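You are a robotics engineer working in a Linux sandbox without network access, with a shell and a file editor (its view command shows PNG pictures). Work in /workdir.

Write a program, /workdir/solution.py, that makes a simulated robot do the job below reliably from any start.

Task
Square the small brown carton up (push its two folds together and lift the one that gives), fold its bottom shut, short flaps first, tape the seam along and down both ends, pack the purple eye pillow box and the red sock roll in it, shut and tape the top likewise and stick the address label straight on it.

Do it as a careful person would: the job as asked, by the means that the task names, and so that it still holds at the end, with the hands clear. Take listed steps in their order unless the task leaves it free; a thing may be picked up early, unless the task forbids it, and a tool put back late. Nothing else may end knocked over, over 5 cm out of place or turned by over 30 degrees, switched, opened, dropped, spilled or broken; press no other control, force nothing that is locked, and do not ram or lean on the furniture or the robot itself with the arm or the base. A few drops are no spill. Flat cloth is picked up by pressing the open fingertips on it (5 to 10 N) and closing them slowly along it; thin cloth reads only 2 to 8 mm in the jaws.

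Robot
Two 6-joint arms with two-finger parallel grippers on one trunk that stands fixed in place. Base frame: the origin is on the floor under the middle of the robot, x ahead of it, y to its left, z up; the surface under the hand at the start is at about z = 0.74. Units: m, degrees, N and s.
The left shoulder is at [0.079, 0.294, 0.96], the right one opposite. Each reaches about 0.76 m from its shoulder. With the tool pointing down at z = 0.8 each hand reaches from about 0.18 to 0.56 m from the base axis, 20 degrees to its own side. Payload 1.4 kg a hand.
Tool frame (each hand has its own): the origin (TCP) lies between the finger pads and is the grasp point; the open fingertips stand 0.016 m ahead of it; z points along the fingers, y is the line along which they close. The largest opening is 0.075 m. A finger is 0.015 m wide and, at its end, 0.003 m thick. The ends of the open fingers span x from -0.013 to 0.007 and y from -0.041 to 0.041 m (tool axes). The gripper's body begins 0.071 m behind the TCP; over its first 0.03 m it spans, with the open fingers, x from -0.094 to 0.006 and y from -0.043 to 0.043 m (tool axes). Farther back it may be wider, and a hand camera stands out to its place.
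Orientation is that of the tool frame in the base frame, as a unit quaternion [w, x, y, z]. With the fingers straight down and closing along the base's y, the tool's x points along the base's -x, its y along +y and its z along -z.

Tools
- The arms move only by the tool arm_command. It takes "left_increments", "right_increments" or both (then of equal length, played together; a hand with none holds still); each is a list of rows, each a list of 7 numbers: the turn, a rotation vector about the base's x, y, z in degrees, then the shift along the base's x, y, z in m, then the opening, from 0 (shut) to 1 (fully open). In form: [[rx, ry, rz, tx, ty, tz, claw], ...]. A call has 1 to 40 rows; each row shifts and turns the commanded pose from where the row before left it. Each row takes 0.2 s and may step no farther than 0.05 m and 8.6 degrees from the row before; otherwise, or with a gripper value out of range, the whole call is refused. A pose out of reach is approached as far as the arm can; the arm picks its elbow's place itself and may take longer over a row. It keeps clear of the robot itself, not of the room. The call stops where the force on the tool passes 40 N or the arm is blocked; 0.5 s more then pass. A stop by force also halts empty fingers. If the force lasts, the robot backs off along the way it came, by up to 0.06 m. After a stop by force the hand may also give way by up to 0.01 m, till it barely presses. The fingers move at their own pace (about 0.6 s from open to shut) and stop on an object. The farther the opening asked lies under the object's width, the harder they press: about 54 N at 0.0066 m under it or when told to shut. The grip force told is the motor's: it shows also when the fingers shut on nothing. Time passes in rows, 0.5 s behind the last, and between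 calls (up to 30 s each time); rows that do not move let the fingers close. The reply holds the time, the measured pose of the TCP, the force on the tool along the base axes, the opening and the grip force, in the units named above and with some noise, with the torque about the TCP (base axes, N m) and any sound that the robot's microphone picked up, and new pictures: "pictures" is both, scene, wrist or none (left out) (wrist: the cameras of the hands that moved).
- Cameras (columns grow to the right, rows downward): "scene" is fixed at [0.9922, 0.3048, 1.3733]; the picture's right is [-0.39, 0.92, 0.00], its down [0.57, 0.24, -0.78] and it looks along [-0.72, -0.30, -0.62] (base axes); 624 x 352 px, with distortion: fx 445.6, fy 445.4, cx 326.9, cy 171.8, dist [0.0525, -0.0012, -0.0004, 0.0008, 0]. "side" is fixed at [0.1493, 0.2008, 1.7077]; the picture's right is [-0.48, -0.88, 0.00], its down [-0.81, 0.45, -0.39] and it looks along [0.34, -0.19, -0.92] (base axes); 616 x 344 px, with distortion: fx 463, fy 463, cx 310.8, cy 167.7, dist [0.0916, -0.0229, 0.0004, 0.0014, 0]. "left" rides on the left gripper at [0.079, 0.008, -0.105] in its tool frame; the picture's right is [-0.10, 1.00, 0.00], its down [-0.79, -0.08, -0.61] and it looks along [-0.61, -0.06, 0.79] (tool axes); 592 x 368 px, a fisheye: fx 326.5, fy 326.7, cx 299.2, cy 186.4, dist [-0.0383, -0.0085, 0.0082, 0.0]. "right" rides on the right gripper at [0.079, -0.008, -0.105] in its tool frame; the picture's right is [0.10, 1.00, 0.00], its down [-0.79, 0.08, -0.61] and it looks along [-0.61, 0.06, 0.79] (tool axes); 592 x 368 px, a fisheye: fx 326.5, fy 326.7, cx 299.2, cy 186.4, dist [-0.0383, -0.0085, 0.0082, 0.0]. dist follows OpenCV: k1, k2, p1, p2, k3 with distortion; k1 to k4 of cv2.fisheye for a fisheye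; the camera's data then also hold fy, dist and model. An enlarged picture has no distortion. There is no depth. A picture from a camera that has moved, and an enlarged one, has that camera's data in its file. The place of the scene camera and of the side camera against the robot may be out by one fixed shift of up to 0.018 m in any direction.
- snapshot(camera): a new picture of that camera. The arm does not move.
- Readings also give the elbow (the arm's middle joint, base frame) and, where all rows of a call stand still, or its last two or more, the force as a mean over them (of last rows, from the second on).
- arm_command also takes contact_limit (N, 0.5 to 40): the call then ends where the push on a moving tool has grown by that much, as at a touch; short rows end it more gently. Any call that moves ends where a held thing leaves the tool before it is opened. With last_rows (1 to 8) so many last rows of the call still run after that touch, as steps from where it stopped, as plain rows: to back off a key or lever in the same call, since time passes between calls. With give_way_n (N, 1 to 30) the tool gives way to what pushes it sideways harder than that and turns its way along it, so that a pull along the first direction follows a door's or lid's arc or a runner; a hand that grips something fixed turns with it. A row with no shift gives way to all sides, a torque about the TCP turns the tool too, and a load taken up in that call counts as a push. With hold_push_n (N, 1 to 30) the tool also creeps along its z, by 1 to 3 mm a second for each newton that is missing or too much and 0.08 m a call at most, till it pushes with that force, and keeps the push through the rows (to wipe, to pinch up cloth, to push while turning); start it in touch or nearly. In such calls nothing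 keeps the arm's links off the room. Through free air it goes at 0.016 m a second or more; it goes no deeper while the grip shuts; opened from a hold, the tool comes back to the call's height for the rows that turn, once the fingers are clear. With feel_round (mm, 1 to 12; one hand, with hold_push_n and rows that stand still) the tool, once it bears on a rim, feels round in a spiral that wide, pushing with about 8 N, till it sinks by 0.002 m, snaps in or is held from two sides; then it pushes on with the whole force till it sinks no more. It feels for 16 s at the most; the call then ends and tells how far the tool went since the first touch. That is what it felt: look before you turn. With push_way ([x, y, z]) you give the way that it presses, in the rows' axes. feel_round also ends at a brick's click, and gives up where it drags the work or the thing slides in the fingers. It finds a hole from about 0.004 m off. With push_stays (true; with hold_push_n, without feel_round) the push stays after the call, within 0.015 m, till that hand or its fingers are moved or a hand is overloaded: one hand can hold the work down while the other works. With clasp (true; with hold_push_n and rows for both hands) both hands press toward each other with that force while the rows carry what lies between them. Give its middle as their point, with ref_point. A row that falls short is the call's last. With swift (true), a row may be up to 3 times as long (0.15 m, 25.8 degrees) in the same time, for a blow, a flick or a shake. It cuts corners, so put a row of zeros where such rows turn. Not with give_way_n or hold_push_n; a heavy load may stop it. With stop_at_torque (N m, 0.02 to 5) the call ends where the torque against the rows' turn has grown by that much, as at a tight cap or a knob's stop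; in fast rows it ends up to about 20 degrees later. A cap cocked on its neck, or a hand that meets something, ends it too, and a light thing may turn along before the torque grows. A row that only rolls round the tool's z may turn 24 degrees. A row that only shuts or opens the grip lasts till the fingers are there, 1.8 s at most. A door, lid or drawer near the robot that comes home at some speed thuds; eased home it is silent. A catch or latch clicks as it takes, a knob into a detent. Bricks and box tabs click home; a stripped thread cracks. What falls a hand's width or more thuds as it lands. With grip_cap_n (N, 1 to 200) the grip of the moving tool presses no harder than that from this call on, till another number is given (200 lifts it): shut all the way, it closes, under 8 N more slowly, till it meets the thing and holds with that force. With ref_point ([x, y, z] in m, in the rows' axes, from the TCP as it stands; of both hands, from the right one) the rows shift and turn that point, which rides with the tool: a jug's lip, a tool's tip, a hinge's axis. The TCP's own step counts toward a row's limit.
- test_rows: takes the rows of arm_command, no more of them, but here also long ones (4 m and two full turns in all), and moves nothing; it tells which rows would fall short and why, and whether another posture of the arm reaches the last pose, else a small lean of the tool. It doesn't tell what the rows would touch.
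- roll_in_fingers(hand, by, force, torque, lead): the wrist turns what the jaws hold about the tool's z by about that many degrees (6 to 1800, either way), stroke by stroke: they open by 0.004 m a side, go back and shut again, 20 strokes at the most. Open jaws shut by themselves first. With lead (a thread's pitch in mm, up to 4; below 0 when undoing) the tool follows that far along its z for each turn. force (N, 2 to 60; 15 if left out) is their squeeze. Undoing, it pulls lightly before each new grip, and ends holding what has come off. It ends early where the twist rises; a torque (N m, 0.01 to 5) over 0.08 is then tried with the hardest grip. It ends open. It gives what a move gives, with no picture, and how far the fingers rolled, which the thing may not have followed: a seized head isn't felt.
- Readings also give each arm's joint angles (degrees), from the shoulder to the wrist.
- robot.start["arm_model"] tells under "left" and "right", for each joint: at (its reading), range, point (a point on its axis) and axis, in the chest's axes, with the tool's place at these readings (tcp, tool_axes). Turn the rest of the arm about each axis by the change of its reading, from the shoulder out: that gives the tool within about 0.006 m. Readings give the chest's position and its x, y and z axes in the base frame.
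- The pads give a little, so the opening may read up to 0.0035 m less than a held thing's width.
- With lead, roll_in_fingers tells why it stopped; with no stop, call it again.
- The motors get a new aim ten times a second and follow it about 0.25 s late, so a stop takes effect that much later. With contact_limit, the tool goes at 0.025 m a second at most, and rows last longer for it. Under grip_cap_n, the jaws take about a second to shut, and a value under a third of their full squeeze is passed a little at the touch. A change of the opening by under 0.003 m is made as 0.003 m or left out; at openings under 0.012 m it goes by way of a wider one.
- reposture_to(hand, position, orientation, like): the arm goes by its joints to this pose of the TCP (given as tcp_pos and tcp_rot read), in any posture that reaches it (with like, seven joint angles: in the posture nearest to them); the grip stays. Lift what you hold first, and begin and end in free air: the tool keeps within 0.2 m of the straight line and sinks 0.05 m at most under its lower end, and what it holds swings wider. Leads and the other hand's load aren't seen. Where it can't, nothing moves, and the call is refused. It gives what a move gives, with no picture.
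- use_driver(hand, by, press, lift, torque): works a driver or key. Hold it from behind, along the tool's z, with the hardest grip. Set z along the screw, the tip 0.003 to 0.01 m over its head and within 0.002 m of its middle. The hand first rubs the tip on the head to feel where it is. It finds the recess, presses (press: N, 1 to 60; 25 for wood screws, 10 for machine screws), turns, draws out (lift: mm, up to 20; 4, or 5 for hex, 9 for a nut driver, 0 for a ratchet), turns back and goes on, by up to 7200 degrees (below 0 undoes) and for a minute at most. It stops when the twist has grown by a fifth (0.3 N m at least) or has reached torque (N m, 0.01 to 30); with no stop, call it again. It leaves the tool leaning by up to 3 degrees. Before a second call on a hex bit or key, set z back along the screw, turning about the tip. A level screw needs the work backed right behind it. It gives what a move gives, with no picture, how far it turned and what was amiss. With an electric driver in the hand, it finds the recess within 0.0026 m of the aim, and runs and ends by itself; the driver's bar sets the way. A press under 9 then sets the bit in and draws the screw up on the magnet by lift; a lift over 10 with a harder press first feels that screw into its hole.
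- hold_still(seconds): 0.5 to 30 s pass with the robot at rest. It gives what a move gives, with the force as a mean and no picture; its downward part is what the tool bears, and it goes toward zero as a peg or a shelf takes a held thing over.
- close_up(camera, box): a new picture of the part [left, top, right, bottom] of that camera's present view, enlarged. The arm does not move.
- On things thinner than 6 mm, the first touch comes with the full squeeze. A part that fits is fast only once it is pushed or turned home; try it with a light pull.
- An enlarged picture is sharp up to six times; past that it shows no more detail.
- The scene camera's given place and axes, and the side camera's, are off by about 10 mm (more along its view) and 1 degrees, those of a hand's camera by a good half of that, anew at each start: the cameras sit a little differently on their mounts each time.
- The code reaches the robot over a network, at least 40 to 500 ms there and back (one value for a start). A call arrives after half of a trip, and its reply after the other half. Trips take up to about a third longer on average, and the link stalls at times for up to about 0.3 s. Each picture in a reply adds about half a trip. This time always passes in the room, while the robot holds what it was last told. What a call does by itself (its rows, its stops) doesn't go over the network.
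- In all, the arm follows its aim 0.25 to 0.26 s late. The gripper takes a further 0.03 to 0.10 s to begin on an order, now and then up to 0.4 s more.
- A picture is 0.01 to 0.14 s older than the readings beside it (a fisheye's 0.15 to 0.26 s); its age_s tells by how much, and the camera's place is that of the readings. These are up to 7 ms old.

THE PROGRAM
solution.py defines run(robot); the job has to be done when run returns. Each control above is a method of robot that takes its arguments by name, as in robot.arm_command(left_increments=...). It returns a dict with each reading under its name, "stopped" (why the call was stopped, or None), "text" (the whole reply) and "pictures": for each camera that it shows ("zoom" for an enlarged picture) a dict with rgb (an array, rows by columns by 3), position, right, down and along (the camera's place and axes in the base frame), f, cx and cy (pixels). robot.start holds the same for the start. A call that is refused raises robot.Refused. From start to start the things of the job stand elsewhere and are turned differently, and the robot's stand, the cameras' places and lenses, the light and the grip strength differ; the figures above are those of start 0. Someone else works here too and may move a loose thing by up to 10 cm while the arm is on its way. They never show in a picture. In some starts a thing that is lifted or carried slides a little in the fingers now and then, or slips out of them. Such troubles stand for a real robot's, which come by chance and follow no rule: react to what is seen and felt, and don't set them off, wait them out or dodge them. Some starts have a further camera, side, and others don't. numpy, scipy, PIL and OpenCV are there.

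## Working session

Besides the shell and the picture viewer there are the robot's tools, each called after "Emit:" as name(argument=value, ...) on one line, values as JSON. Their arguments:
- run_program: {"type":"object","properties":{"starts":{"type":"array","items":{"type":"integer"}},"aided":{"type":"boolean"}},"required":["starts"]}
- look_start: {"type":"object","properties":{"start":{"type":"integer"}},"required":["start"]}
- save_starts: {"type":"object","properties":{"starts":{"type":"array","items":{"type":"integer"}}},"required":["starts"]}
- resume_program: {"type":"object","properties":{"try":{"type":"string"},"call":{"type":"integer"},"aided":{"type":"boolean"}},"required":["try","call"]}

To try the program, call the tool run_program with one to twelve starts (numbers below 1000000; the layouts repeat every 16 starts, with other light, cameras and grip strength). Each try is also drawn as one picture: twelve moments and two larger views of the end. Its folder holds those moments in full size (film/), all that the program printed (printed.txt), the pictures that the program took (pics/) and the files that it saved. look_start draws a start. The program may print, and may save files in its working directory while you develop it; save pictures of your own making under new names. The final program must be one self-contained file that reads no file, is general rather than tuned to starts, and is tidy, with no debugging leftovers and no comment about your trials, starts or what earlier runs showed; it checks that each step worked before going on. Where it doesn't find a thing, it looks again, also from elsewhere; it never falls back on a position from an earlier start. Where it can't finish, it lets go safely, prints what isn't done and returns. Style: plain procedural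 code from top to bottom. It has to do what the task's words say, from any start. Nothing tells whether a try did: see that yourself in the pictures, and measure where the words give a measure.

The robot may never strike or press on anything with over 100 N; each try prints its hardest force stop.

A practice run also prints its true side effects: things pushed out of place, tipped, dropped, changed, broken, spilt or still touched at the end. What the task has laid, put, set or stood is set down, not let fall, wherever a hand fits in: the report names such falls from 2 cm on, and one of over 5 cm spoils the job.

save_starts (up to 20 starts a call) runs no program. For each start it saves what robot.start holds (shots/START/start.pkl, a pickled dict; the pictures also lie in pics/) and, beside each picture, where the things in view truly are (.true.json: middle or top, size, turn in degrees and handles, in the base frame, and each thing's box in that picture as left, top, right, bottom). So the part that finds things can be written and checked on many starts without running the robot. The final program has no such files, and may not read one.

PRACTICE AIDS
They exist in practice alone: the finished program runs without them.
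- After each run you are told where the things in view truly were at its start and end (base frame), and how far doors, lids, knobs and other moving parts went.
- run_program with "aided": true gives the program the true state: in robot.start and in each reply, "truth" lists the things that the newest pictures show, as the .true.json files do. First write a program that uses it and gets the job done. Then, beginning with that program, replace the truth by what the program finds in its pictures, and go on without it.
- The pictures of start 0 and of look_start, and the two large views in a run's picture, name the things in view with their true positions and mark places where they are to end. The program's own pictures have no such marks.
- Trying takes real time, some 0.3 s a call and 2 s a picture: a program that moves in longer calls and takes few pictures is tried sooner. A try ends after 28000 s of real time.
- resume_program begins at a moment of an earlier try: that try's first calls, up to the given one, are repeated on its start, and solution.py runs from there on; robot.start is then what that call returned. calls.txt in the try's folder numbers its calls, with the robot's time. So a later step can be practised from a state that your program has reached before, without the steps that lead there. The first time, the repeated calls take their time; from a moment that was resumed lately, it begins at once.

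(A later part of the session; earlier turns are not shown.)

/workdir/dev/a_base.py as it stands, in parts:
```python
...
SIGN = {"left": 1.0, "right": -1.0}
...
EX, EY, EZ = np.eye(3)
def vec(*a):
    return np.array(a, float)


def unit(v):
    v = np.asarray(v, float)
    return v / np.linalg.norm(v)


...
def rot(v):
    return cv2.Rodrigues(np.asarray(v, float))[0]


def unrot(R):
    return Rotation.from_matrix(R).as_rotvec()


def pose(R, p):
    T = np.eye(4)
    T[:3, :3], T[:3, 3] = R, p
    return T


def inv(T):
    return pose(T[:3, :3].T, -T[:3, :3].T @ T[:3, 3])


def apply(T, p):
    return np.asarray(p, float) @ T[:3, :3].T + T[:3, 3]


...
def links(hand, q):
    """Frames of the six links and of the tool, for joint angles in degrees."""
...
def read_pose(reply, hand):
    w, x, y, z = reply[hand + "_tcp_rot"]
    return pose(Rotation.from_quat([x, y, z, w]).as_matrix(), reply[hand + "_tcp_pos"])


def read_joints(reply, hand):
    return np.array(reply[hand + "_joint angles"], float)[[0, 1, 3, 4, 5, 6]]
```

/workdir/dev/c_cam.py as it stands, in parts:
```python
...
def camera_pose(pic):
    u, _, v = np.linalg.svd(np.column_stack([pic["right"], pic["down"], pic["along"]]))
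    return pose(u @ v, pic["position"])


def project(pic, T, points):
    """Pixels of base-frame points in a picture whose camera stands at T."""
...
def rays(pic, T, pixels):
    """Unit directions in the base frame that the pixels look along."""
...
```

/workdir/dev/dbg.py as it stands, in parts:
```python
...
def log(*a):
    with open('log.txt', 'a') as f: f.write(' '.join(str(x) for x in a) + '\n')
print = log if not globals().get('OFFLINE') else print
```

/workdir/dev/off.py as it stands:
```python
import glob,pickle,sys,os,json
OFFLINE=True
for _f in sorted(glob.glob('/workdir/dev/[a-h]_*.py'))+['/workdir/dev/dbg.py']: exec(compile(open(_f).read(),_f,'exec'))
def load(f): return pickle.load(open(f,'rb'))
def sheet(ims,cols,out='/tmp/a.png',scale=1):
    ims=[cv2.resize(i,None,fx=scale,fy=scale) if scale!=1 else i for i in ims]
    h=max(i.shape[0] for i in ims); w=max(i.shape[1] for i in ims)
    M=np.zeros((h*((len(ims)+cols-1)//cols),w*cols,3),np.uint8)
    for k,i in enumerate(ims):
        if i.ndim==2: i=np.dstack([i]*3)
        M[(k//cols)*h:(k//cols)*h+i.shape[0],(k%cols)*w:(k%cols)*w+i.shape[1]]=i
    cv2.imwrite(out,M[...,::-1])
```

View /tmp/a.png

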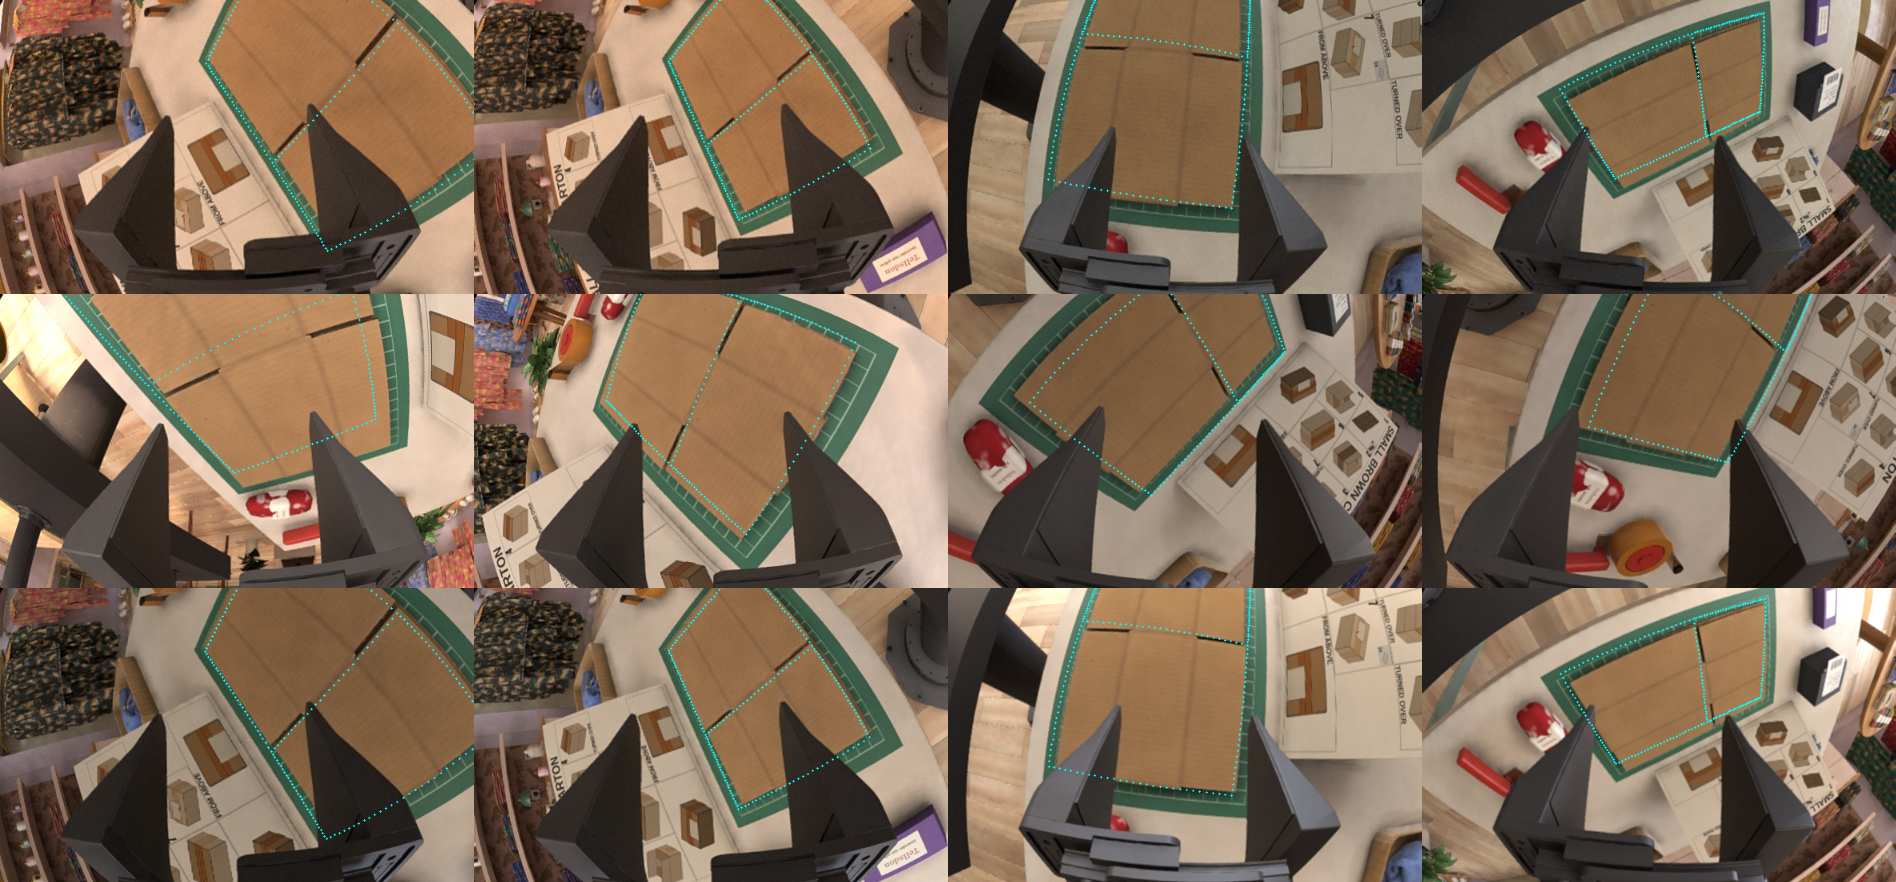

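```bash
cd /workdir/dev; cat > d_fit.py <<'EOF'


# ---------------------------------------------------------------- shapes, and fitting them to pictures

LENGTH, WIDTH, HEIGHT, BOARD, FLAP = 0.22, 0.15, 0.1015, 0.0035, 0.076


def carton_slabs(T, skew, flaps):
    """The carton's panels as (pose, half size): four walls, four bottom flaps, four top flaps.

    Its frame has x along the length, y from the front wall to the back wall and z from bottom to top.
    Walls and flaps go front, left, back, right; a flap is open at 0 degrees and shut at 90.
    """
    lean = vec(-math.cos(math.radians(skew)), math.sin(math.radians(skew)), 0) * WIDTH
    a, b = vec(-LENGTH / 2, -WIDTH / 2, 0), vec(LENGTH / 2, -WIDTH / 2, 0)
    corners = [a, b, b + lean, a + lean]
    walls, ends = [], [[], []]
    for k in range(4):
        p, q = corners[k], corners[(k + 1) % 4]
        along, size = unit(q - p), np.linalg.norm(q - p)
        inward = vec(-along[1], along[0], 0)
        middle = (p + q) / 2 - inward * BOARD / 2
        high = HEIGHT / 2 - BOARD * (k % 2)
        walls.append((T @ pose(np.column_stack([along, inward, EZ]), middle), vec(size / 2, BOARD / 2, high)))
        for end, up in enumerate((-EZ, EZ)):
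            angle = math.radians(flaps[4 * end + k])
            out = up * math.cos(angle) + inward * math.sin(angle)
            R = np.column_stack([along, np.cross(out, along), out])
            ends[end].append((T @ pose(R, middle + up * high + out * FLAP / 2),
                              vec(size / 2 - (0.005 if k % 2 else 0.001), BOARD / 2, FLAP / 2)))
    return walls + ends[0] + ends[1]


def cast(slabs, origin, directions):
    """Distance to the first slab along each ray (inf where there is none), and the normal there."""
    depth, normal = np.full(len(directions), np.inf), np.zeros((len(directions), 3))
    for T, half in slabs:
        o, d = (origin - T[:3, 3]) @ T[:3, :3], directions @ T[:3, :3]
        d = np.where(np.abs(d) < 1e-9, 1e-9, d)
        near, far = (-np.sign(d) * half - o) / d, (np.sign(d) * half - o) / d
        face, t = near.argmax(1), near.max(1)
        hit = (t < far.min(1)) & (t > 0) & (t < depth)
        depth[hit] = t[hit]
        normal[hit] = T[:3, :3].T[face[hit]] * -np.sign(d[hit, face[hit]])[:, None]
    return depth, normal


def slab_edges(half, spacing):
    """Points along a slab's edges in its own frame, with the edges' directions."""
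    points, ways = [], []
    for k in range(3):
        n = int(2 * half[k] / spacing)
        if n < 2:
            continue
        for s in (-1, 1):
            for t in (-1, 1):
                p = np.zeros((n, 3))
                p[:, k] = (np.arange(n) + 0.5) / n * 2 - 1
                p[:, (k + 1) % 3], p[:, (k + 2) % 3] = s, t
                points.append(p * half)
                ways.append(np.tile(np.eye(3)[k], (n, 1)))
    return np.vstack(points), np.vstack(ways)


def gripper_parts(width):
    """Corner points of the convex parts of a hand, in its tool frame."""
    def block(xs, ys, zs):
        return [(x, y, z) for x in xs for y in ys for z in zs]
    parts = []
    for s in (-1, 1):
        y = s * width / 2
        middle = block((-0.056, 0.008), (y, y + s * 0.026), (-0.055,))
        parts.append(block((-0.009, 0.007), (y, y + s * 0.003), (0.016,)) + middle)
        parts.append(middle + block((-0.094, 0.008), (y, y + s * 0.028), (-0.065, -0.075)))
    side = max(0.045, width / 2 + 0.028)
    parts.append(block((-0.094, 0.008), (-side, side), (-0.068, -0.1)))
    parts.append(block((-0.085, -0.012), (-0.032, 0.032), (-0.1, -0.2)))
    parts.append(block((-0.012, 0.102), (-0.014, 0.014), (-0.106, -0.136)))
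    return [np.array(p) for p in parts]


def hull_mask(pic, C, parts):
    """The pixels that convex parts, given by their corners in the base frame, cover."""
    mask = np.zeros(pic["rgb"].shape[:2], np.uint8)
    t = np.linspace(0, 1, 5)[:, None, None, None]
    for p in parts:
        p = (p[:, None] * t + p[None] * (1 - t)).reshape(-1, 3)
        p = p[(p - C[:3, 3]) @ C[:3, 2] > 0.012]
        if len(p) > 2:
            cv2.fillConvexPoly(mask, cv2.convexHull(np.clip(project(pic, C, p), -5000, 5000).astype(np.int32)), 1)
    return mask


def grow(mask, n):
    return cv2.dilate(mask.astype(np.uint8), cv2.getStructuringElement(cv2.MORPH_ELLIPSE, (2 * n + 1, 2 * n + 1))) > 0


def tint(rgb):
    """Logarithms of red over green and of blue over green, which shade hardly changes."""
    v = np.log(np.asarray(rgb, np.float32) + 6)
    return np.stack([v[..., 0] - v[..., 1], v[..., 2] - v[..., 1]], -1)


def sample(image, pixels):
    pixels = np.asarray(pixels, np.float32)
    flat = pixels.reshape(-1, 2)
    flat = np.vstack([flat, np.zeros((-len(flat) % 512, 2), np.float32)]).reshape(-1, 512, 2)
    out = cv2.remap(image, flat[..., 0], flat[..., 1], cv2.INTER_LINEAR, borderMode=cv2.BORDER_REPLICATE)
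    return out.reshape(-1, *image.shape[2:])[:pixels.size // 2].reshape(pixels.shape[:-1] + image.shape[2:])


def find_edges(view, C, slabs, reach, inner=False, spacing=0.01):
    """Pairs points on the slabs' visible edges with the edges that the picture shows near them."""
    pic, eye = view["pic"], C[:3, 3]
    parts = [slab_edges(half, spacing) for _, half in slabs]
    index = np.concatenate([np.full(len(p), k) for k, (p, _) in enumerate(parts)])
    local = np.vstack([p for p, _ in parts])
    world = np.vstack([apply(T, p) for (T, _), (p, _) in zip(slabs, parts)])
    way = np.vstack([w @ T[:3, :3].T for (T, _), (_, w) in zip(slabs, parts)])
    at = project(pic, C, world)
    along = project(pic, C, world + 0.001 * way) - at
    along /= np.linalg.norm(along, axis=1, keepdims=True) + 1e-9
    normal = along[:, ::-1] * (1, -1)
    far = np.linalg.norm(world - eye, axis=1)
    rows, columns = pic["rgb"].shape[:2]
    keep = ((world - eye) @ C[:3, 2] > 0.02) & (at > 3).all(1) & (at < (columns - 4, rows - 4)).all(1)
    keep &= cast(slabs, eye, (world - eye) / far[:, None])[0] > far - 0.001
    index, local, at, along, normal, far = (v[keep] for v in (index, local, at, along, normal, far))
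    if not len(at):
        return None
    (d0, n0), (d1, n1) = (cast(slabs, eye, rays(pic, C, at + s * 0.7 * normal)) for s in (-1, 1))
    normal[np.isinf(d0)] *= -1
    outline = np.isinf(d0) != np.isinf(d1)
    outline &= np.isinf(cast(slabs, eye, rays(pic, C, at + 4 * normal))[0])
    keep = outline.copy()
    if inner:
        (d2, n2), (d3, n3) = (cast(slabs, eye, rays(pic, C, at + s * 5 * normal)) for s in (-1, 1))
        both = np.isfinite(d0) & np.isfinite(d1) & np.isfinite(d2) & np.isfinite(d3)
        with np.errstate(invalid="ignore"):
            keep |= both & ((np.abs(d0 - d1) > 0.012) | (((n0 * n1).sum(1) < 0.8) & ((n2 * n3).sum(1) < 0.8)))
    index, local, at, along, normal, far, outline = (v[keep] for v in (index, local, at, along, normal, far, outline))
    if not len(at):
        return None
    steps = np.arange(-reach - 3, reach + 4)
    grid = (at[:, None, None] + normal[:, None, None] * steps[None, :, None, None]
            + along[:, None, None] * np.arange(-2, 3)[None, None, :, None])
    colour, like, hidden = (sample(view[k], grid).mean(2) for k in ("tone", "like", "hidden"))
    hidden = np.maximum(hidden, ((grid < 0) | (grid > (columns - 1, rows - 1))).any((2, 3)))
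    change = np.linalg.norm(colour[:, 2:] - colour[:, :-2], axis=2)
    strong = change[:, 2:-2]
    peak = (strong >= change[:, 1:-3]) & (strong >= change[:, 3:-1])
    inside, outside = like[:, :-6], like[:, 6:]
    worth = np.where(outline[:, None], np.clip(inside - outside, 0.03, 1) * inside, 0.5 * np.minimum(inside, outside))
    seen = (hidden[:, :-6] < 0.1) & (hidden[:, 6:] < 0.1) & (hidden[:, 3:-3] < 0.1)
    score = np.minimum(strong / 0.12, 1) * worth * peak * seen * np.exp(-0.5 * (steps[3:-3] / reach) ** 2)
    best, n = score.argmax(1), np.arange(len(at))
    a, b, c = (change[n, best + k] for k in (1, 2, 3))
    offset = steps[3:-3][best] + np.clip(0.5 * (a - c) / np.minimum(a - 2 * b + c, -1e-6), -0.5, 0.5)
    weight = score[n, best]
    return dict(index=index, local=local, normal=normal, found=at + normal * offset[:, None], offset=offset,
                weight=np.where(weight > 0.08, np.sqrt(weight), 0), outline=outline, open=seen[:, reach])


def edge_misses(view, C, slabs, edges):
    T = np.array([T for T, _ in slabs])[edges["index"]]
    world = np.einsum("nij,nj->ni", T[:, :3, :3], edges["local"]) + T[:, :3, 3]
    return ((project(view["pic"], C, world) - edges["found"]) * edges["normal"]).sum(1)


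def fit_edges(views, model, x0, spread, reaches=(24, 16, 10, 6, 4, 3), inner=False, centre=None):
    """Moves the numbers x, each within about its spread, till model(x) lies on the pictures' edges.

    model(x) gives the slabs and each view's camera pose. Returns x and the share of edges that agree.
    """
    x, spread = np.array(x0, float), np.array(spread, float)
    centre = x.copy() if centre is None else np.array(centre, float)
    for reach in reaches:
        slabs, cameras = model(x)
        found = [find_edges(v, C, slabs, reach, inner and reach <= 6) for v, C in zip(views, cameras)]
        if all(e is None for e in found):
            return x, 0.0
        weight, outline, shown = (np.concatenate([e[k] for e in found if e]) for k in ("weight", "outline", "open"))

        def misses(x):
            slabs, cameras = model(x)
            return np.concatenate([edge_misses(v, C, slabs, e) for v, C, e in zip(views, cameras, found) if e])
        r = misses(x)
        J = np.column_stack([(misses(x + 0.01 * d) - r) / 0.01 for d in np.diag(spread)])
        u, step = (x - centre) / spread, np.zeros(len(x))
        for scale in np.geomspace(reach, max(0.8, reach / 5), 8):
            w = weight ** 2 / (1 + ((r + J @ step) / scale) ** 2) ** 2 / max(1.5, reach / 4) ** 2
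            step = -np.linalg.solve((J.T * w) @ J + np.eye(len(x)), (J.T * w) @ r + u)
        x += step * spread
    agree = (np.abs(misses(x)) < 2) & (weight > 0)
    return x, (agree & outline & shown).sum() / max(20, (outline & shown).sum())
EOF
cat > t2.py <<'EOF'
from off import *
def mkview(d,h,slabs):
    p=d['pic']; C=camera_pose(p); rgb=p['rgb']; T=read_pose(d['reply'],h)
    own=hull_mask(p,C,[apply(T,q) for q in gripper_parts(d['reply'][h+'_grip_width'])[:5]])
    t=tint(cv2.GaussianBlur(rgb,(0,0),1))
    m=hull_mask(p,C,[apply(A,np.array([(x,y,z) for x in(-1,1) for y in (-1,1) for z in (-1,1)])*hf) for A,hf in slabs])>0
    ref=np.median(t[m&~grow(own,15)],0)
    like=np.exp(-0.5*(((t-ref)/(0.07,0.11))**2).sum(2)).astype(np.float32)
    hid=grow(grow(own,18)&(rgb.max(2)<110)&(t[...,0]>-0.15)&(like<0.2),3)
    return dict(pic=p,tone=np.log(rgb.astype(np.float32)+25),like=like,hidden=hid.astype(np.float32),ref=ref)
def draw(v,C,slabs,inner=False):
    im=v['pic']['rgb'].copy(); im[v['hidden']>0]=im[v['hidden']>0]//2+np.uint8([0,0,100])
    e=find_edges(v,C,slabs,3,inner)
    if e:
      for f,n,o,w in zip(e['found'],e['normal'],e['offset'],e['weight']):
        u=f-n*o; cv2.circle(im,(int(round(u[0])),int(round(u[1]))),1,(0,255,0) if w>0 and abs(o)<1.5 else (255,0,0),-1)
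    return im
if __name__=='__main__':
  out={};ims=[]
  for s in (0,6,16):
    T=pose(np.column_stack([EY,EZ,EX]),(0.44,0.065 if s==6 else 0.015,0.74+BOARD+WIDTH/2))
    slabs=carton_slabs(T,2,[0]*8)
    for h in SIGN:
      for k in range(20):
        f=f'../runs/006_start{s}/z_{h}{k}.pkl'
        if not os.path.exists(f): continue
        d=load(f); tr=[t for t in d['truth'] if t['name'].endswith('back wall')]
        if not tr or abs(tr[0]['centre'][1]-(T[1,3]-0.15))>0.0011 or abs(tr[0]['centre'][0]-0.44)>0.0011: continue
        v=mkview(d,h,slabs); C=camera_pose(d['pic'])
        cam=lambda x:pose(rot(x[:3])@C[:3,:3],C[:3,3]+x[3:])
        x,q=fit_edges([v],lambda x:(slabs,[cam(x)]),np.zeros(6),[0.06]*3+[0.015]*3,reaches=(36,24,16,10,6,4,3))
        out[s,h,k]=(read_joints(d['reply'],h),C,cam(x),q,read_pose(d['reply'],h))
        if k<3: print(s,h,k,np.degrees(x[:3]).round(1),(x[3:]*1000).round(1),round(q,2),v['ref'])
        if k in(1,7): ims.append(draw(v,cam(x),slabs))
  pickle.dump(out,open('/tmp/cal.pkl','wb')); sheet(ims,3); print(len(out),np.sort([o[3] for o in out.values()]).round(2))
EOF
time python3 t2.py
```

```text
0 left 0 [ 0.5 -1.9 -0.5] [0.6 3.2 0.2] 0.89 [ 0.3615 -0.4296]
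0 left 1 [ 1.2 -1.5  0.8] [-3.7 -1.   1.7] 0.74 [ 0.3629 -0.4308]
0 left 2 [0.4 0.1 0.2] [ -2.1 -10.3   7.5] 0.92 [ 0.3597 -0.4325]
0 right 0 [ 2.7  3.2 -1.7] [ -8.8 -13.5  -9.6] 0.99 [ 0.2541 -0.3755]
0 right 1 [ 0.4  2.7 -2.1] [ -5.  -17.4  -2.3] 0.98 [ 0.2582 -0.3747]
0 right 2 [ 1.7  0.6 -2.6] [-0.4 -3.4 12. ] 1.0 [ 0.2565 -0.3773]
6 left 0 [1.4 5.2 0.2] [15.1  5.1 -6. ] 0.91 [ 0.3023 -0.3677]
6 left 1 [3.8 4.2 1. ] [  4.2   2.3 -13.3] 0.97 [ 0.2964 -0.3629]
6 left 2 [4.8 2.3 0.5] [  4.   -5.7 -16.2] 0.78 [ 0.2947 -0.3641]
6 right 0 [ 0.  -0.9  0.7] [ 12.3   0.3 -13.3] 0.86 [ 0.2807 -0.3677]
6 right 1 [ 0.  -2.6  0.7] [  8.9   1.6 -11.9] 0.97 [ 0.2803 -0.3697]
6 right 2 [ 0.1 -2.2  0.5] [11.7  5.1 -9.8] 0.99 [ 0.2805 -0.3677]
16 left 0 [ 0.7 -1.4 -0.8] [  9.1   2.4 -11.6] 0.96 [ 0.2877 -0.3695]
16 left 1 [ 0.9 -0.6  0.1] [ 6.8 -1.7 -6.7] 0.88 [ 0.2903 -0.3765]
16 left 2 [ 0.4 -0.5  0.7] [  4.3 -11.6   0.6] 0.84 [ 0.2877 -0.3814]
16 right 0 [ 2.9  2.9 -2.3] [-6.5 -8.7 -7.2] 0.99 [ 0.2785 -0.3808]
16 right 1 [ 0.5  2.5 -2.3] [ -1.4 -11.7  -2.4] 0.98 [ 0.2794 -0.3762]
16 right 2 [ 1.2  0.8 -2. ] [-1.8 -6.1  7.9] 0.95 [ 0.2816 -0.3816]
120 [0.74 0.77 0.78 0.78 0.79 0.8  0.81 0.81 0.84 0.84 0.84 0.85 0.86 0.86 0.86 0.86 0.88 0.88 0.88 0.88 0.88 0.89 0.89 0.89 0.89 0.89 0.9  0.9  0.91 0.91 0.91 0.91 0.91 0.91 0.92 0.92 0.92 0.92 0.92
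 0.92 0.92 0.92 0.92 0.92 0.92 0.92 0.93 0.93 0.93 0.93 0.93 0.93 0.93 0.93 0.93 0.94 0.94 0.94 0.94 0.94 0.95 0.95 0.95 0.95 0.95 0.95 0.95 0.96 0.96 0.96 0.96 0.96 0.96 0.96 0.97 0.97 0.97 0.97
 0.97 0.97 0.97 0.97 0.97 0.97 0.98 0.98 0.98 0.98 0.98 0.98 0.98 0.98 0.98 0.98 0.99 0.99 0.99 0.99 0.99 0.99 0.99 0.99 0.99 0.99 0.99 0.99 0.99 1.   1.   1.   1.   1.   1.   1.   1.   1.   1.
 1.   1.   1.  ]
real	0m9.197s
user	0m9.182s
sys	0m0.176s
```

View /tmp/a.png

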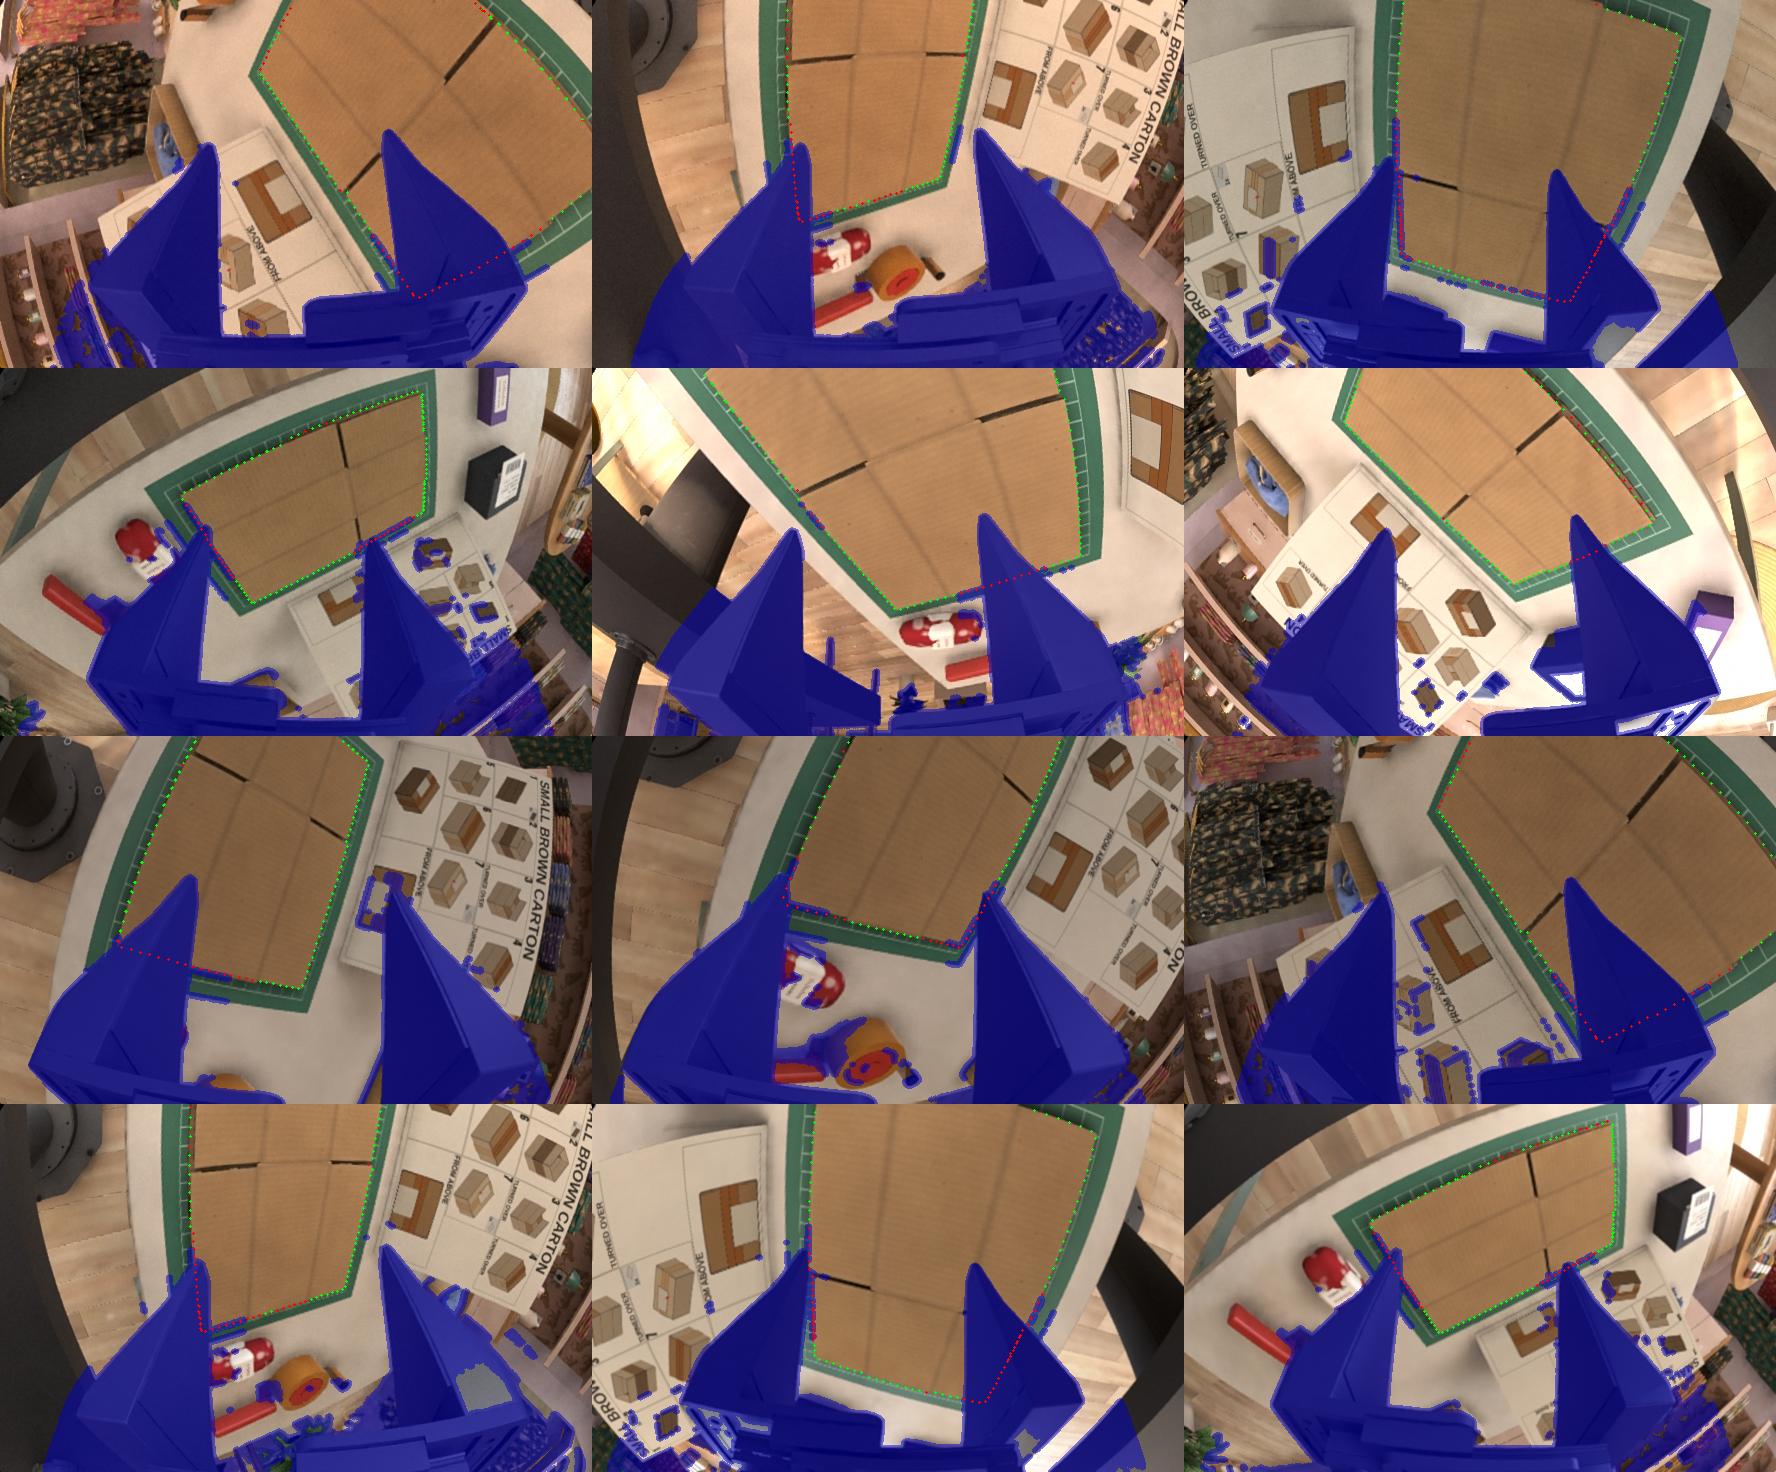

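```bash
cd /workdir/dev; cat > t3.py <<'EOF'
from off import *
from t2 import mkview
cal=load('/tmp/cal.pkl')
AX=[EZ,EY,EY,EY,EZ,EX]
MASS=[(1,1.47,(0,0,0.13)),(2,0.98,(0.12,0,0.055)),(3,0.47,(0.055,0,0.035)),(4,0.37,(0.03,0,0)),(5,0.75,(0.085,0,0))]
def torques(h,q):
    L=links(h,q); s=SIGN[h]; sg=[-s,1,1,1,s,-s]; t=np.zeros(6)
    for j in range(6):
        a=L[j][:3,:3]@AX[j]*sg[j]
        for k,m,c in MASS:
            if k>=j: t[j]+=a@np.cross(apply(L[k],c)-L[j][:3,3],(0,0,-9.81*m))
    return t
def data(s,h):
    T=pose(np.column_stack([EY,EZ,EX]),(0.44,0.065 if s==6 else 0.015,0.74+BOARD+WIDTH/2))
    slabs=carton_slabs(T,2,[0]*8); D=[]
    for k in range(20):
        if (s,h,k) not in cal: continue
        q,C,Ct,ql,Tr=cal[s,h,k]
        v=mkview(load(f'../runs/006_start{s}/z_{h}{k}.pkl'),h,slabs)
        e=find_edges(v,Ct,slabs,3); m=(e['weight']>0)&(abs(e['offset'])<1.5); e={a:b[m] for a,b in e.items()}
        D.append((q,inv(Tr)@C,v,e,torques(h,q),Ct))
    return slabs,D
if __name__=='__main__':
 for s in (0,16,6):
  for h in SIGN:
    slabs,D=data(s,h)
    print(s,h,'free',np.sqrt(np.mean(np.concatenate([edge_misses(v,Ct,slabs,e) for q,M,v,e,t,Ct in D])**2)).round(2))
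    for name,act in (('off',[0]),('off+sag',[0,1]),('off+sag+lash',[0,1,2])):
        def cams(x):
            return [links(h,q+x[6:12]+(1 in act)*x[12:18]*t+(2 in act)*x[18:24]*np.tanh(t/0.05))[-1]@M@pose(rot(np.radians(x[:3])),x[3:6]/1000) for q,M,v,e,t,Ct in D]
        def f(x):
            return np.concatenate([edge_misses(d[2],C,slabs,d[3]) for d,C in zip(D,cams(x))]+[x/np.r_[[1]*3,[5]*3,[3]*6,[1]*12]])
        r=least_squares(f,np.zeros(24)); x=r.x
        print('  ',name,np.sqrt(np.mean(r.fun[:-24]**2)).round(2),'mount',x[:6].round(1),'off',x[6:12].round(2),'sag',x[12:18].round(2),'lash',x[18:].round(2))
EOF
time python3 t3.py
```

```text
0 left free 0.38
   off 1.29 mount [-0.8  0.9 -1.5 -1.1  5.  -4.4] off [ 0.4   0.6   0.08 -1.13  0.42 -2.25] sag [0. 0. 0. 0. 0. 0.] lash [0. 0. 0. 0. 0. 0.]
   off+sag 1.14 mount [-0.3  0.7 -1.  -1.3  4.7  1. ] off [ 0.24 -1.87  2.43 -1.84  0.29 -1.73] sag [-0.    0.1  -0.16  0.6   0.87  0.  ] lash [0. 0. 0. 0. 0. 0.]
   off+sag+lash 1.04 mount [-0.4  0.6 -1.1 -0.6  4.1  1.1] off [ 0.27 -1.71  2.15 -1.59  0.39 -1.79] sag [-0.    0.1  -0.17  0.66  0.01 -0.  ] lash [ 0.   -0.19  0.24 -0.2   0.34  0.  ]
0 right free 0.39
   off 1.32 mount [-0.4  0.8 -1.3  4.2 -7.6 -6.1] off [-1.47  0.31 -0.13  1.76 -1.55  2.53] sag [0. 0. 0. 0. 0. 0.] lash [0. 0. 0. 0. 0. 0.]
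   off+sag 1.12 mount [-0.6 -0.   0.   6.9 -7.8 -8.8] off [-1.27  1.93 -0.78  2.01 -1.37  1.24] sag [ 0.   -0.09 -0.04 -0.03 -0.38  0.  ] lash [0. 0. 0. 0. 0. 0.]
   off+sag+lash 1.07 mount [-0.6  0.1 -0.1  6.3 -7.5 -8.7] off [-1.28  1.67 -0.72  1.93 -1.37  1.37] sag [ 0.   -0.09 -0.03 -0.1  -0.96  0.  ] lash [ 0.    0.19 -0.08  0.1   0.2   0.  ]
16 left free 0.37
   off 1.4 mount [-0.5  0.8 -0.5  1.8 -0.4  4.4] off [ 0.11  0.57 -0.21 -0.82  0.41 -1.21] sag [0. 0. 0. 0. 0. 0.] lash [0. 0. 0. 0. 0. 0.]
   off+sag 1.34 mount [-0.2  0.5  0.1  2.2  0.5  7.2] off [ 0.04 -0.99  0.43 -1.39  0.36 -0.6 ] sag [0.   0.06 0.1  0.01 0.35 0.  ] lash [0. 0. 0. 0. 0. 0.]
   off+sag+lash 1.26 mount [-0.2  0.7 -0.2  2.1  0.   7.4] off [ 0.07 -1.    0.37 -1.27  0.46 -0.95] sag [-0.    0.07  0.1   0.09 -0.47  0.  ] lash [-0.   -0.11  0.04 -0.1   0.33  0.  ]
16 right free 0.36
   off 1.37 mount [-0.3  0.3 -1.3  1.9 -2.6 -1.1] off [-1.55  0.09  0.08  1.64 -1.51  2.4 ] sag [0. 0. 0. 0. 0. 0.] lash [0. 0. 0. 0. 0. 0.]
   off+sag 1.14 mount [-0.5 -0.1 -0.5  3.2 -2.8 -3. ] off [-1.42  1.37 -0.04  1.88 -1.41  1.53] sag [ 0.   -0.05 -0.16  0.41 -0.28  0.  ] lash [0. 0. 0. 0. 0. 0.]
   off+sag+lash 1.05 mount [-0.4 -0.5  0.1  4.5 -2.4 -2.6] off [-1.46  1.11  0.11  1.88 -1.45  0.76] sag [-0.   -0.04 -0.19  0.45 -1.01 -0.  ] lash [-0.    0.12  0.01  0.01  0.27  0.  ]
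6 left free 0.43
   off 2.87 mount [ 0.7 -3.5  4.4 16.  -2.1 22.5] off [-1.91 -0.01  0.33  4.12 -0.12  3.99] sag [0. 0. 0. 0. 0. 0.] lash [0. 0. 0. 0. 0. 0.]
   off+sag 2.17 mount [ 0.  -2.2  2.2 12.2 -4.7 16.6] off [-1.5   3.77 -9.11  6.26  0.3   1.7 ] sag [ 0.   -0.13  1.09 -0.97 -0.66  0.  ] lash [0. 0. 0. 0. 0. 0.]
   off+sag+lash 2.13 mount [-0.1 -1.9  1.9 10.9 -4.8 16.1] off [-1.45  3.53 -8.1   6.26  0.36  1.35] sag [ 0.   -0.13  1.05 -0.96 -1.43  0.  ] lash [ 0.    0.39 -0.9   0.01  0.24  0.  ]
6 right free 0.42
   off 1.8 mount [ 0.7 -0.6  1.7  6.2  5.7 12.8] off [ 0.69  0.47  0.74 -2.91  0.45 -2.35] sag [0. 0. 0. 0. 0. 0.] lash [0. 0. 0. 0. 0. 0.]
   off+sag 1.55 mount [ 1.  -0.   0.7  4.4  6.7 16.5] off [ 0.72 -1.69  1.65 -3.16  0.46 -1.2 ] sag [-0.    0.11  0.07 -0.17  0.35  0.  ] lash [0. 0. 0. 0. 0. 0.]
   off+sag+lash 1.54 mount [ 1.1 -0.1  0.8  4.5  6.9 16.7] off [ 0.72 -1.61  1.6  -2.78  0.45 -1.33] sag [ 0.    0.11  0.06 -0.13  0.    0.  ] lash [ 0.   -0.18  0.18 -0.4   0.13  0.  ]
real	0m13.910s
user	0m23.332s
sys	0m0.188s
```

```bash
cd /workdir/dev; cat > t4.py <<'EOF'
from t3 import *
Q0=vec(30,20,90,30,90,0)
for s in (0,16,6):
  for h in SIGN:
    slabs,D=data(s,h)
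    # per-view information on the camera pose
    V=[]
    for q,M,v,e,t,Ct in D:
        f=lambda x:edge_misses(v,Ct@pose(rot(x[:3]),x[3:]),slabs,e)
        r=f(np.zeros(6)); J=np.column_stack([(f(d*1e-5)-r)/1e-5 for d in np.eye(6)])
        V.append((q,M,t,Ct,np.linalg.cholesky(J.T@J+np.eye(6)).T,len(r)))
    N=sum(v[5] for v in V)
    print(s,h)
    for act in ('','g','gs','gq','b','bg','bgs','h','bgqsl'):
        def f(x):
            out=[]
            for q,M,t,Ct,U,n in V:
                u=(q-Q0)/57.3
                dq=x[6:12]+('s' in act)*x[12:18]*t*0.3+('l' in act)*x[18:24]*np.tanh(t/0.05)+('g' in act)*x[24:30]*u+('q' in act)*x[30:36]*u*u+('h' in act)*(x[24:30]*np.sin(np.radians(q))+x[30:36]*np.cos(np.radians(q)))
                B=pose(np.eye(3),(0.06,0.3*SIGN[h],0.96)); B=B@pose(rot(np.radians(x[36:39])*('b' in act)),x[39:42]/1000*('b' in act))@inv(B)
                E=inv(Ct)@B@links(h,q+dq)[-1]@M@pose(rot(np.radians(x[:3])),x[3:6]/1000)
                out.append(U@np.r_[unrot(E[:3,:3]),E[:3,3]])
            return np.concatenate(out+[3*x/np.r_[[2]*3,[8]*3,[3]*6,[1]*12,[2]*12,[1]*3,[5]*3]])
        r=least_squares(f,np.zeros(42)); x=r.x
        print('  %6s'%act,np.sqrt(np.sum(r.fun[:-42]**2)/N).round(2),*(['mount',x[:6].round(1),'off',x[6:12].round(1),'gain',x[24:30].round(1),'base',x[36:].round(1)] if act in('g','bg') else []))
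EOF
time python3 t4.py
```

```text
0 left
         1.2
       g 1.05 mount [-0.5 -0.  -0.2  1.5  6.3 -2.1] off [ 0.3 -0.6  1.9 -2.1  0.3 -0.7] gain [-0.2 -0.  -0.5 -0.3 -0.2 -0.1] base [0. 0. 0. 0. 0. 0.]
      gs 1.01
      gq 0.97
       b 0.95
      bg 0.88 mount [-0.4 -0.1 -0.4  2.7  7.3 -1.8] off [ 0.   0.7  1.4 -2.2  0.2 -0.7] gain [-0.3 -0.1 -0.3 -0.2 -0.5 -0.1] base [ 0.1 -1.2 -0.  -5.1 -3.2 -0.8]
     bgs 0.86
       h 0.97
   bgqsl 0.77
0 right
         1.29
       g 1.06 mount [-0.5  0.  -0.1  6.9 -6.8 -8.6] off [-1.3  1.2 -1.   1.8 -1.4  1.3] gain [-0.1 -0.3  0.4  0.3  0.2  0.2] base [0. 0. 0. 0. 0. 0.]
      gs 1.05
      gq 1.03
       b 0.85
      bg 0.82 mount [-0.4  0.1  0.6  5.3 -6.1 -9.1] off [-0.1  0.6  0.2  1.9 -1.5  1.8] gain [ 0.3 -0.   0.1  0.1 -0.2 -0. ] base [-0.2 -1.1 -0.   6.7 -4.1 -4.5]
     bgs 0.81
       h 1.03
   bgqsl 0.74
16 left
         1.37
       g 1.25 mount [-0.3  0.5 -0.   3.   1.8  3.8] off [ 0.   0.2  1.1 -2.1  0.3 -0.5] gain [-0.2 -0.1 -0.2  0.3  0.1 -0.4] base [0. 0. 0. 0. 0. 0.]
      gs 1.2
      gq 1.11
       b 1.18
      bg 1.06 mount [-0.2  0.3 -0.4  4.8  2.5  4.7] off [ 0.1  0.7  0.1 -1.4  0.2 -0.1] gain [-0.4 -0.  -0.   0.3  0.2 -0.5] base [ 0.6 -1.1 -0.  -3.8 -0.6 -4.6]
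     bgs 1.05
       h 1.11
   bgqsl 0.93
16 right
         1.33
       g 1.08 mount [-0.4 -0.2 -0.3  4.  -1.7 -4.3] off [-1.3  1.2 -1.1  1.8 -1.4  1.5] gain [-0.2 -0.2  0.4  0.2  0.2  0.2] base [0. 0. 0. 0. 0. 0.]
      gs 1.06
      gq 1.04
       b 0.9
      bg 0.89 mount [-0.4 -0.2  0.3  2.7 -0.2 -6. ] off [-0.3  0.6  0.2  1.9 -1.4  1.8] gain [ 0.2  0.1  0.2  0.1 -0.1 -0.1] base [-0.2 -1.  -0.   7.  -2.7 -5.4]
     bgs 0.83
       h 1.05
   bgqsl 0.73
6 left
         2.8
       g 1.96 mount [-0.6 -0.8 -0.2  9.  -8.8 14.3] off [-1.4  3.7 -4.8  7.7  0.1 -1.1] gain [-1.4 -2.5 -1.1 -1.6 -0.5 -0.4] base [0. 0. 0. 0. 0. 0.]
      gs 1.88
      gq 1.81
       b 1.96
      bg 1.76 mount [-0.5 -0.6 -0.9  8.3 -8.3 14.2] off [ 0.2  2.3 -3.   7.7 -0.2 -0.1] gain [-1.  -1.7 -1.  -1.5 -1.1 -0.5] base [ 0.2 -1.3 -0.  13.5  6.1 -6.1]
     bgs 1.67
       h 1.82
   bgqsl 1.47
6 right
         1.76
       g 1.46 mount [ 1.   0.4  0.2  2.5  6.6 16.4] off [ 0.7 -1.   2.7 -3.9  0.5 -0.7] gain [ 0.4  0.9  0.1  0.4  0.1 -0.2] base [0. 0. 0. 0. 0. 0.]
      gs 1.44
      gq 1.29
       b 1.32
      bg 1.28 mount [ 0.9  0.5  0.3  1.9  5.5 17.9] off [ 0.4 -0.5  1.2 -3.   0.4 -0.6] gain [ 0.1  0.6  0.   0.   0.2 -0.2] base [-0.6 -0.8  0.  -7.8  1.7 -5.8]
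     bgs 1.27
       h 1.3
   bgqsl 1.14
real	1m11.103s
user	1m50.439s
sys	0m0.148s
```

```bash
cd /workdir/dev; cat > t5.py <<'EOF'
from off import *
ims=[]
for s in (0,6):
  for h in SIGN:
    D=[load(f'../runs/006_start{s}/z_{h}{k}.pkl') for k in range(20)]
    m=np.mean([d['pic']['rgb'] for d in D],0)
    im=cv2.resize((255*(m/255)**0.7).astype(np.uint8)[110:,40:550],None,fx=1.8,fy=1.8)
    d=D[0]; p=d['pic']; T=read_pose(d['reply'],h); C=camera_pose(p)
    print(h,(inv(T)@C)[:3].round(4).tolist(),d['reply'][h+'_grip_width'])
    for q in gripper_parts(0.075)[:4]:
        for u in (project(p,C,apply(T,q))-(40,110)+0.5)*1.8: cv2.circle(im,(int(u[0]),int(u[1])),2,(0,255,0),-1)
    ims.append(im)
sheet(ims,2)
EOF
python3 t5.py
```

```text
left [[-0.0965, -0.7876, -0.6086, 0.0777], [0.9953, -0.0768, -0.0585, 0.008], [-0.0007, -0.6114, 0.7913, -0.1055]] 0.0751
right [[0.0987, -0.7866, -0.6095, 0.0789], [0.9951, 0.0784, 0.0598, -0.0078], [0.0007, -0.6124, 0.7905, -0.1054]] 0.0751
left [[-0.0975, -0.7872, -0.609, 0.0794], [0.9952, -0.0764, -0.0606, 0.0062], [0.0012, -0.612, 0.7909, -0.1043]] 0.075
right [[0.0973, -0.7862, -0.6102, 0.0795], [0.9952, 0.0778, 0.0585, -0.0075], [0.0015, -0.613, 0.7901, -0.1049]] 0.075
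```

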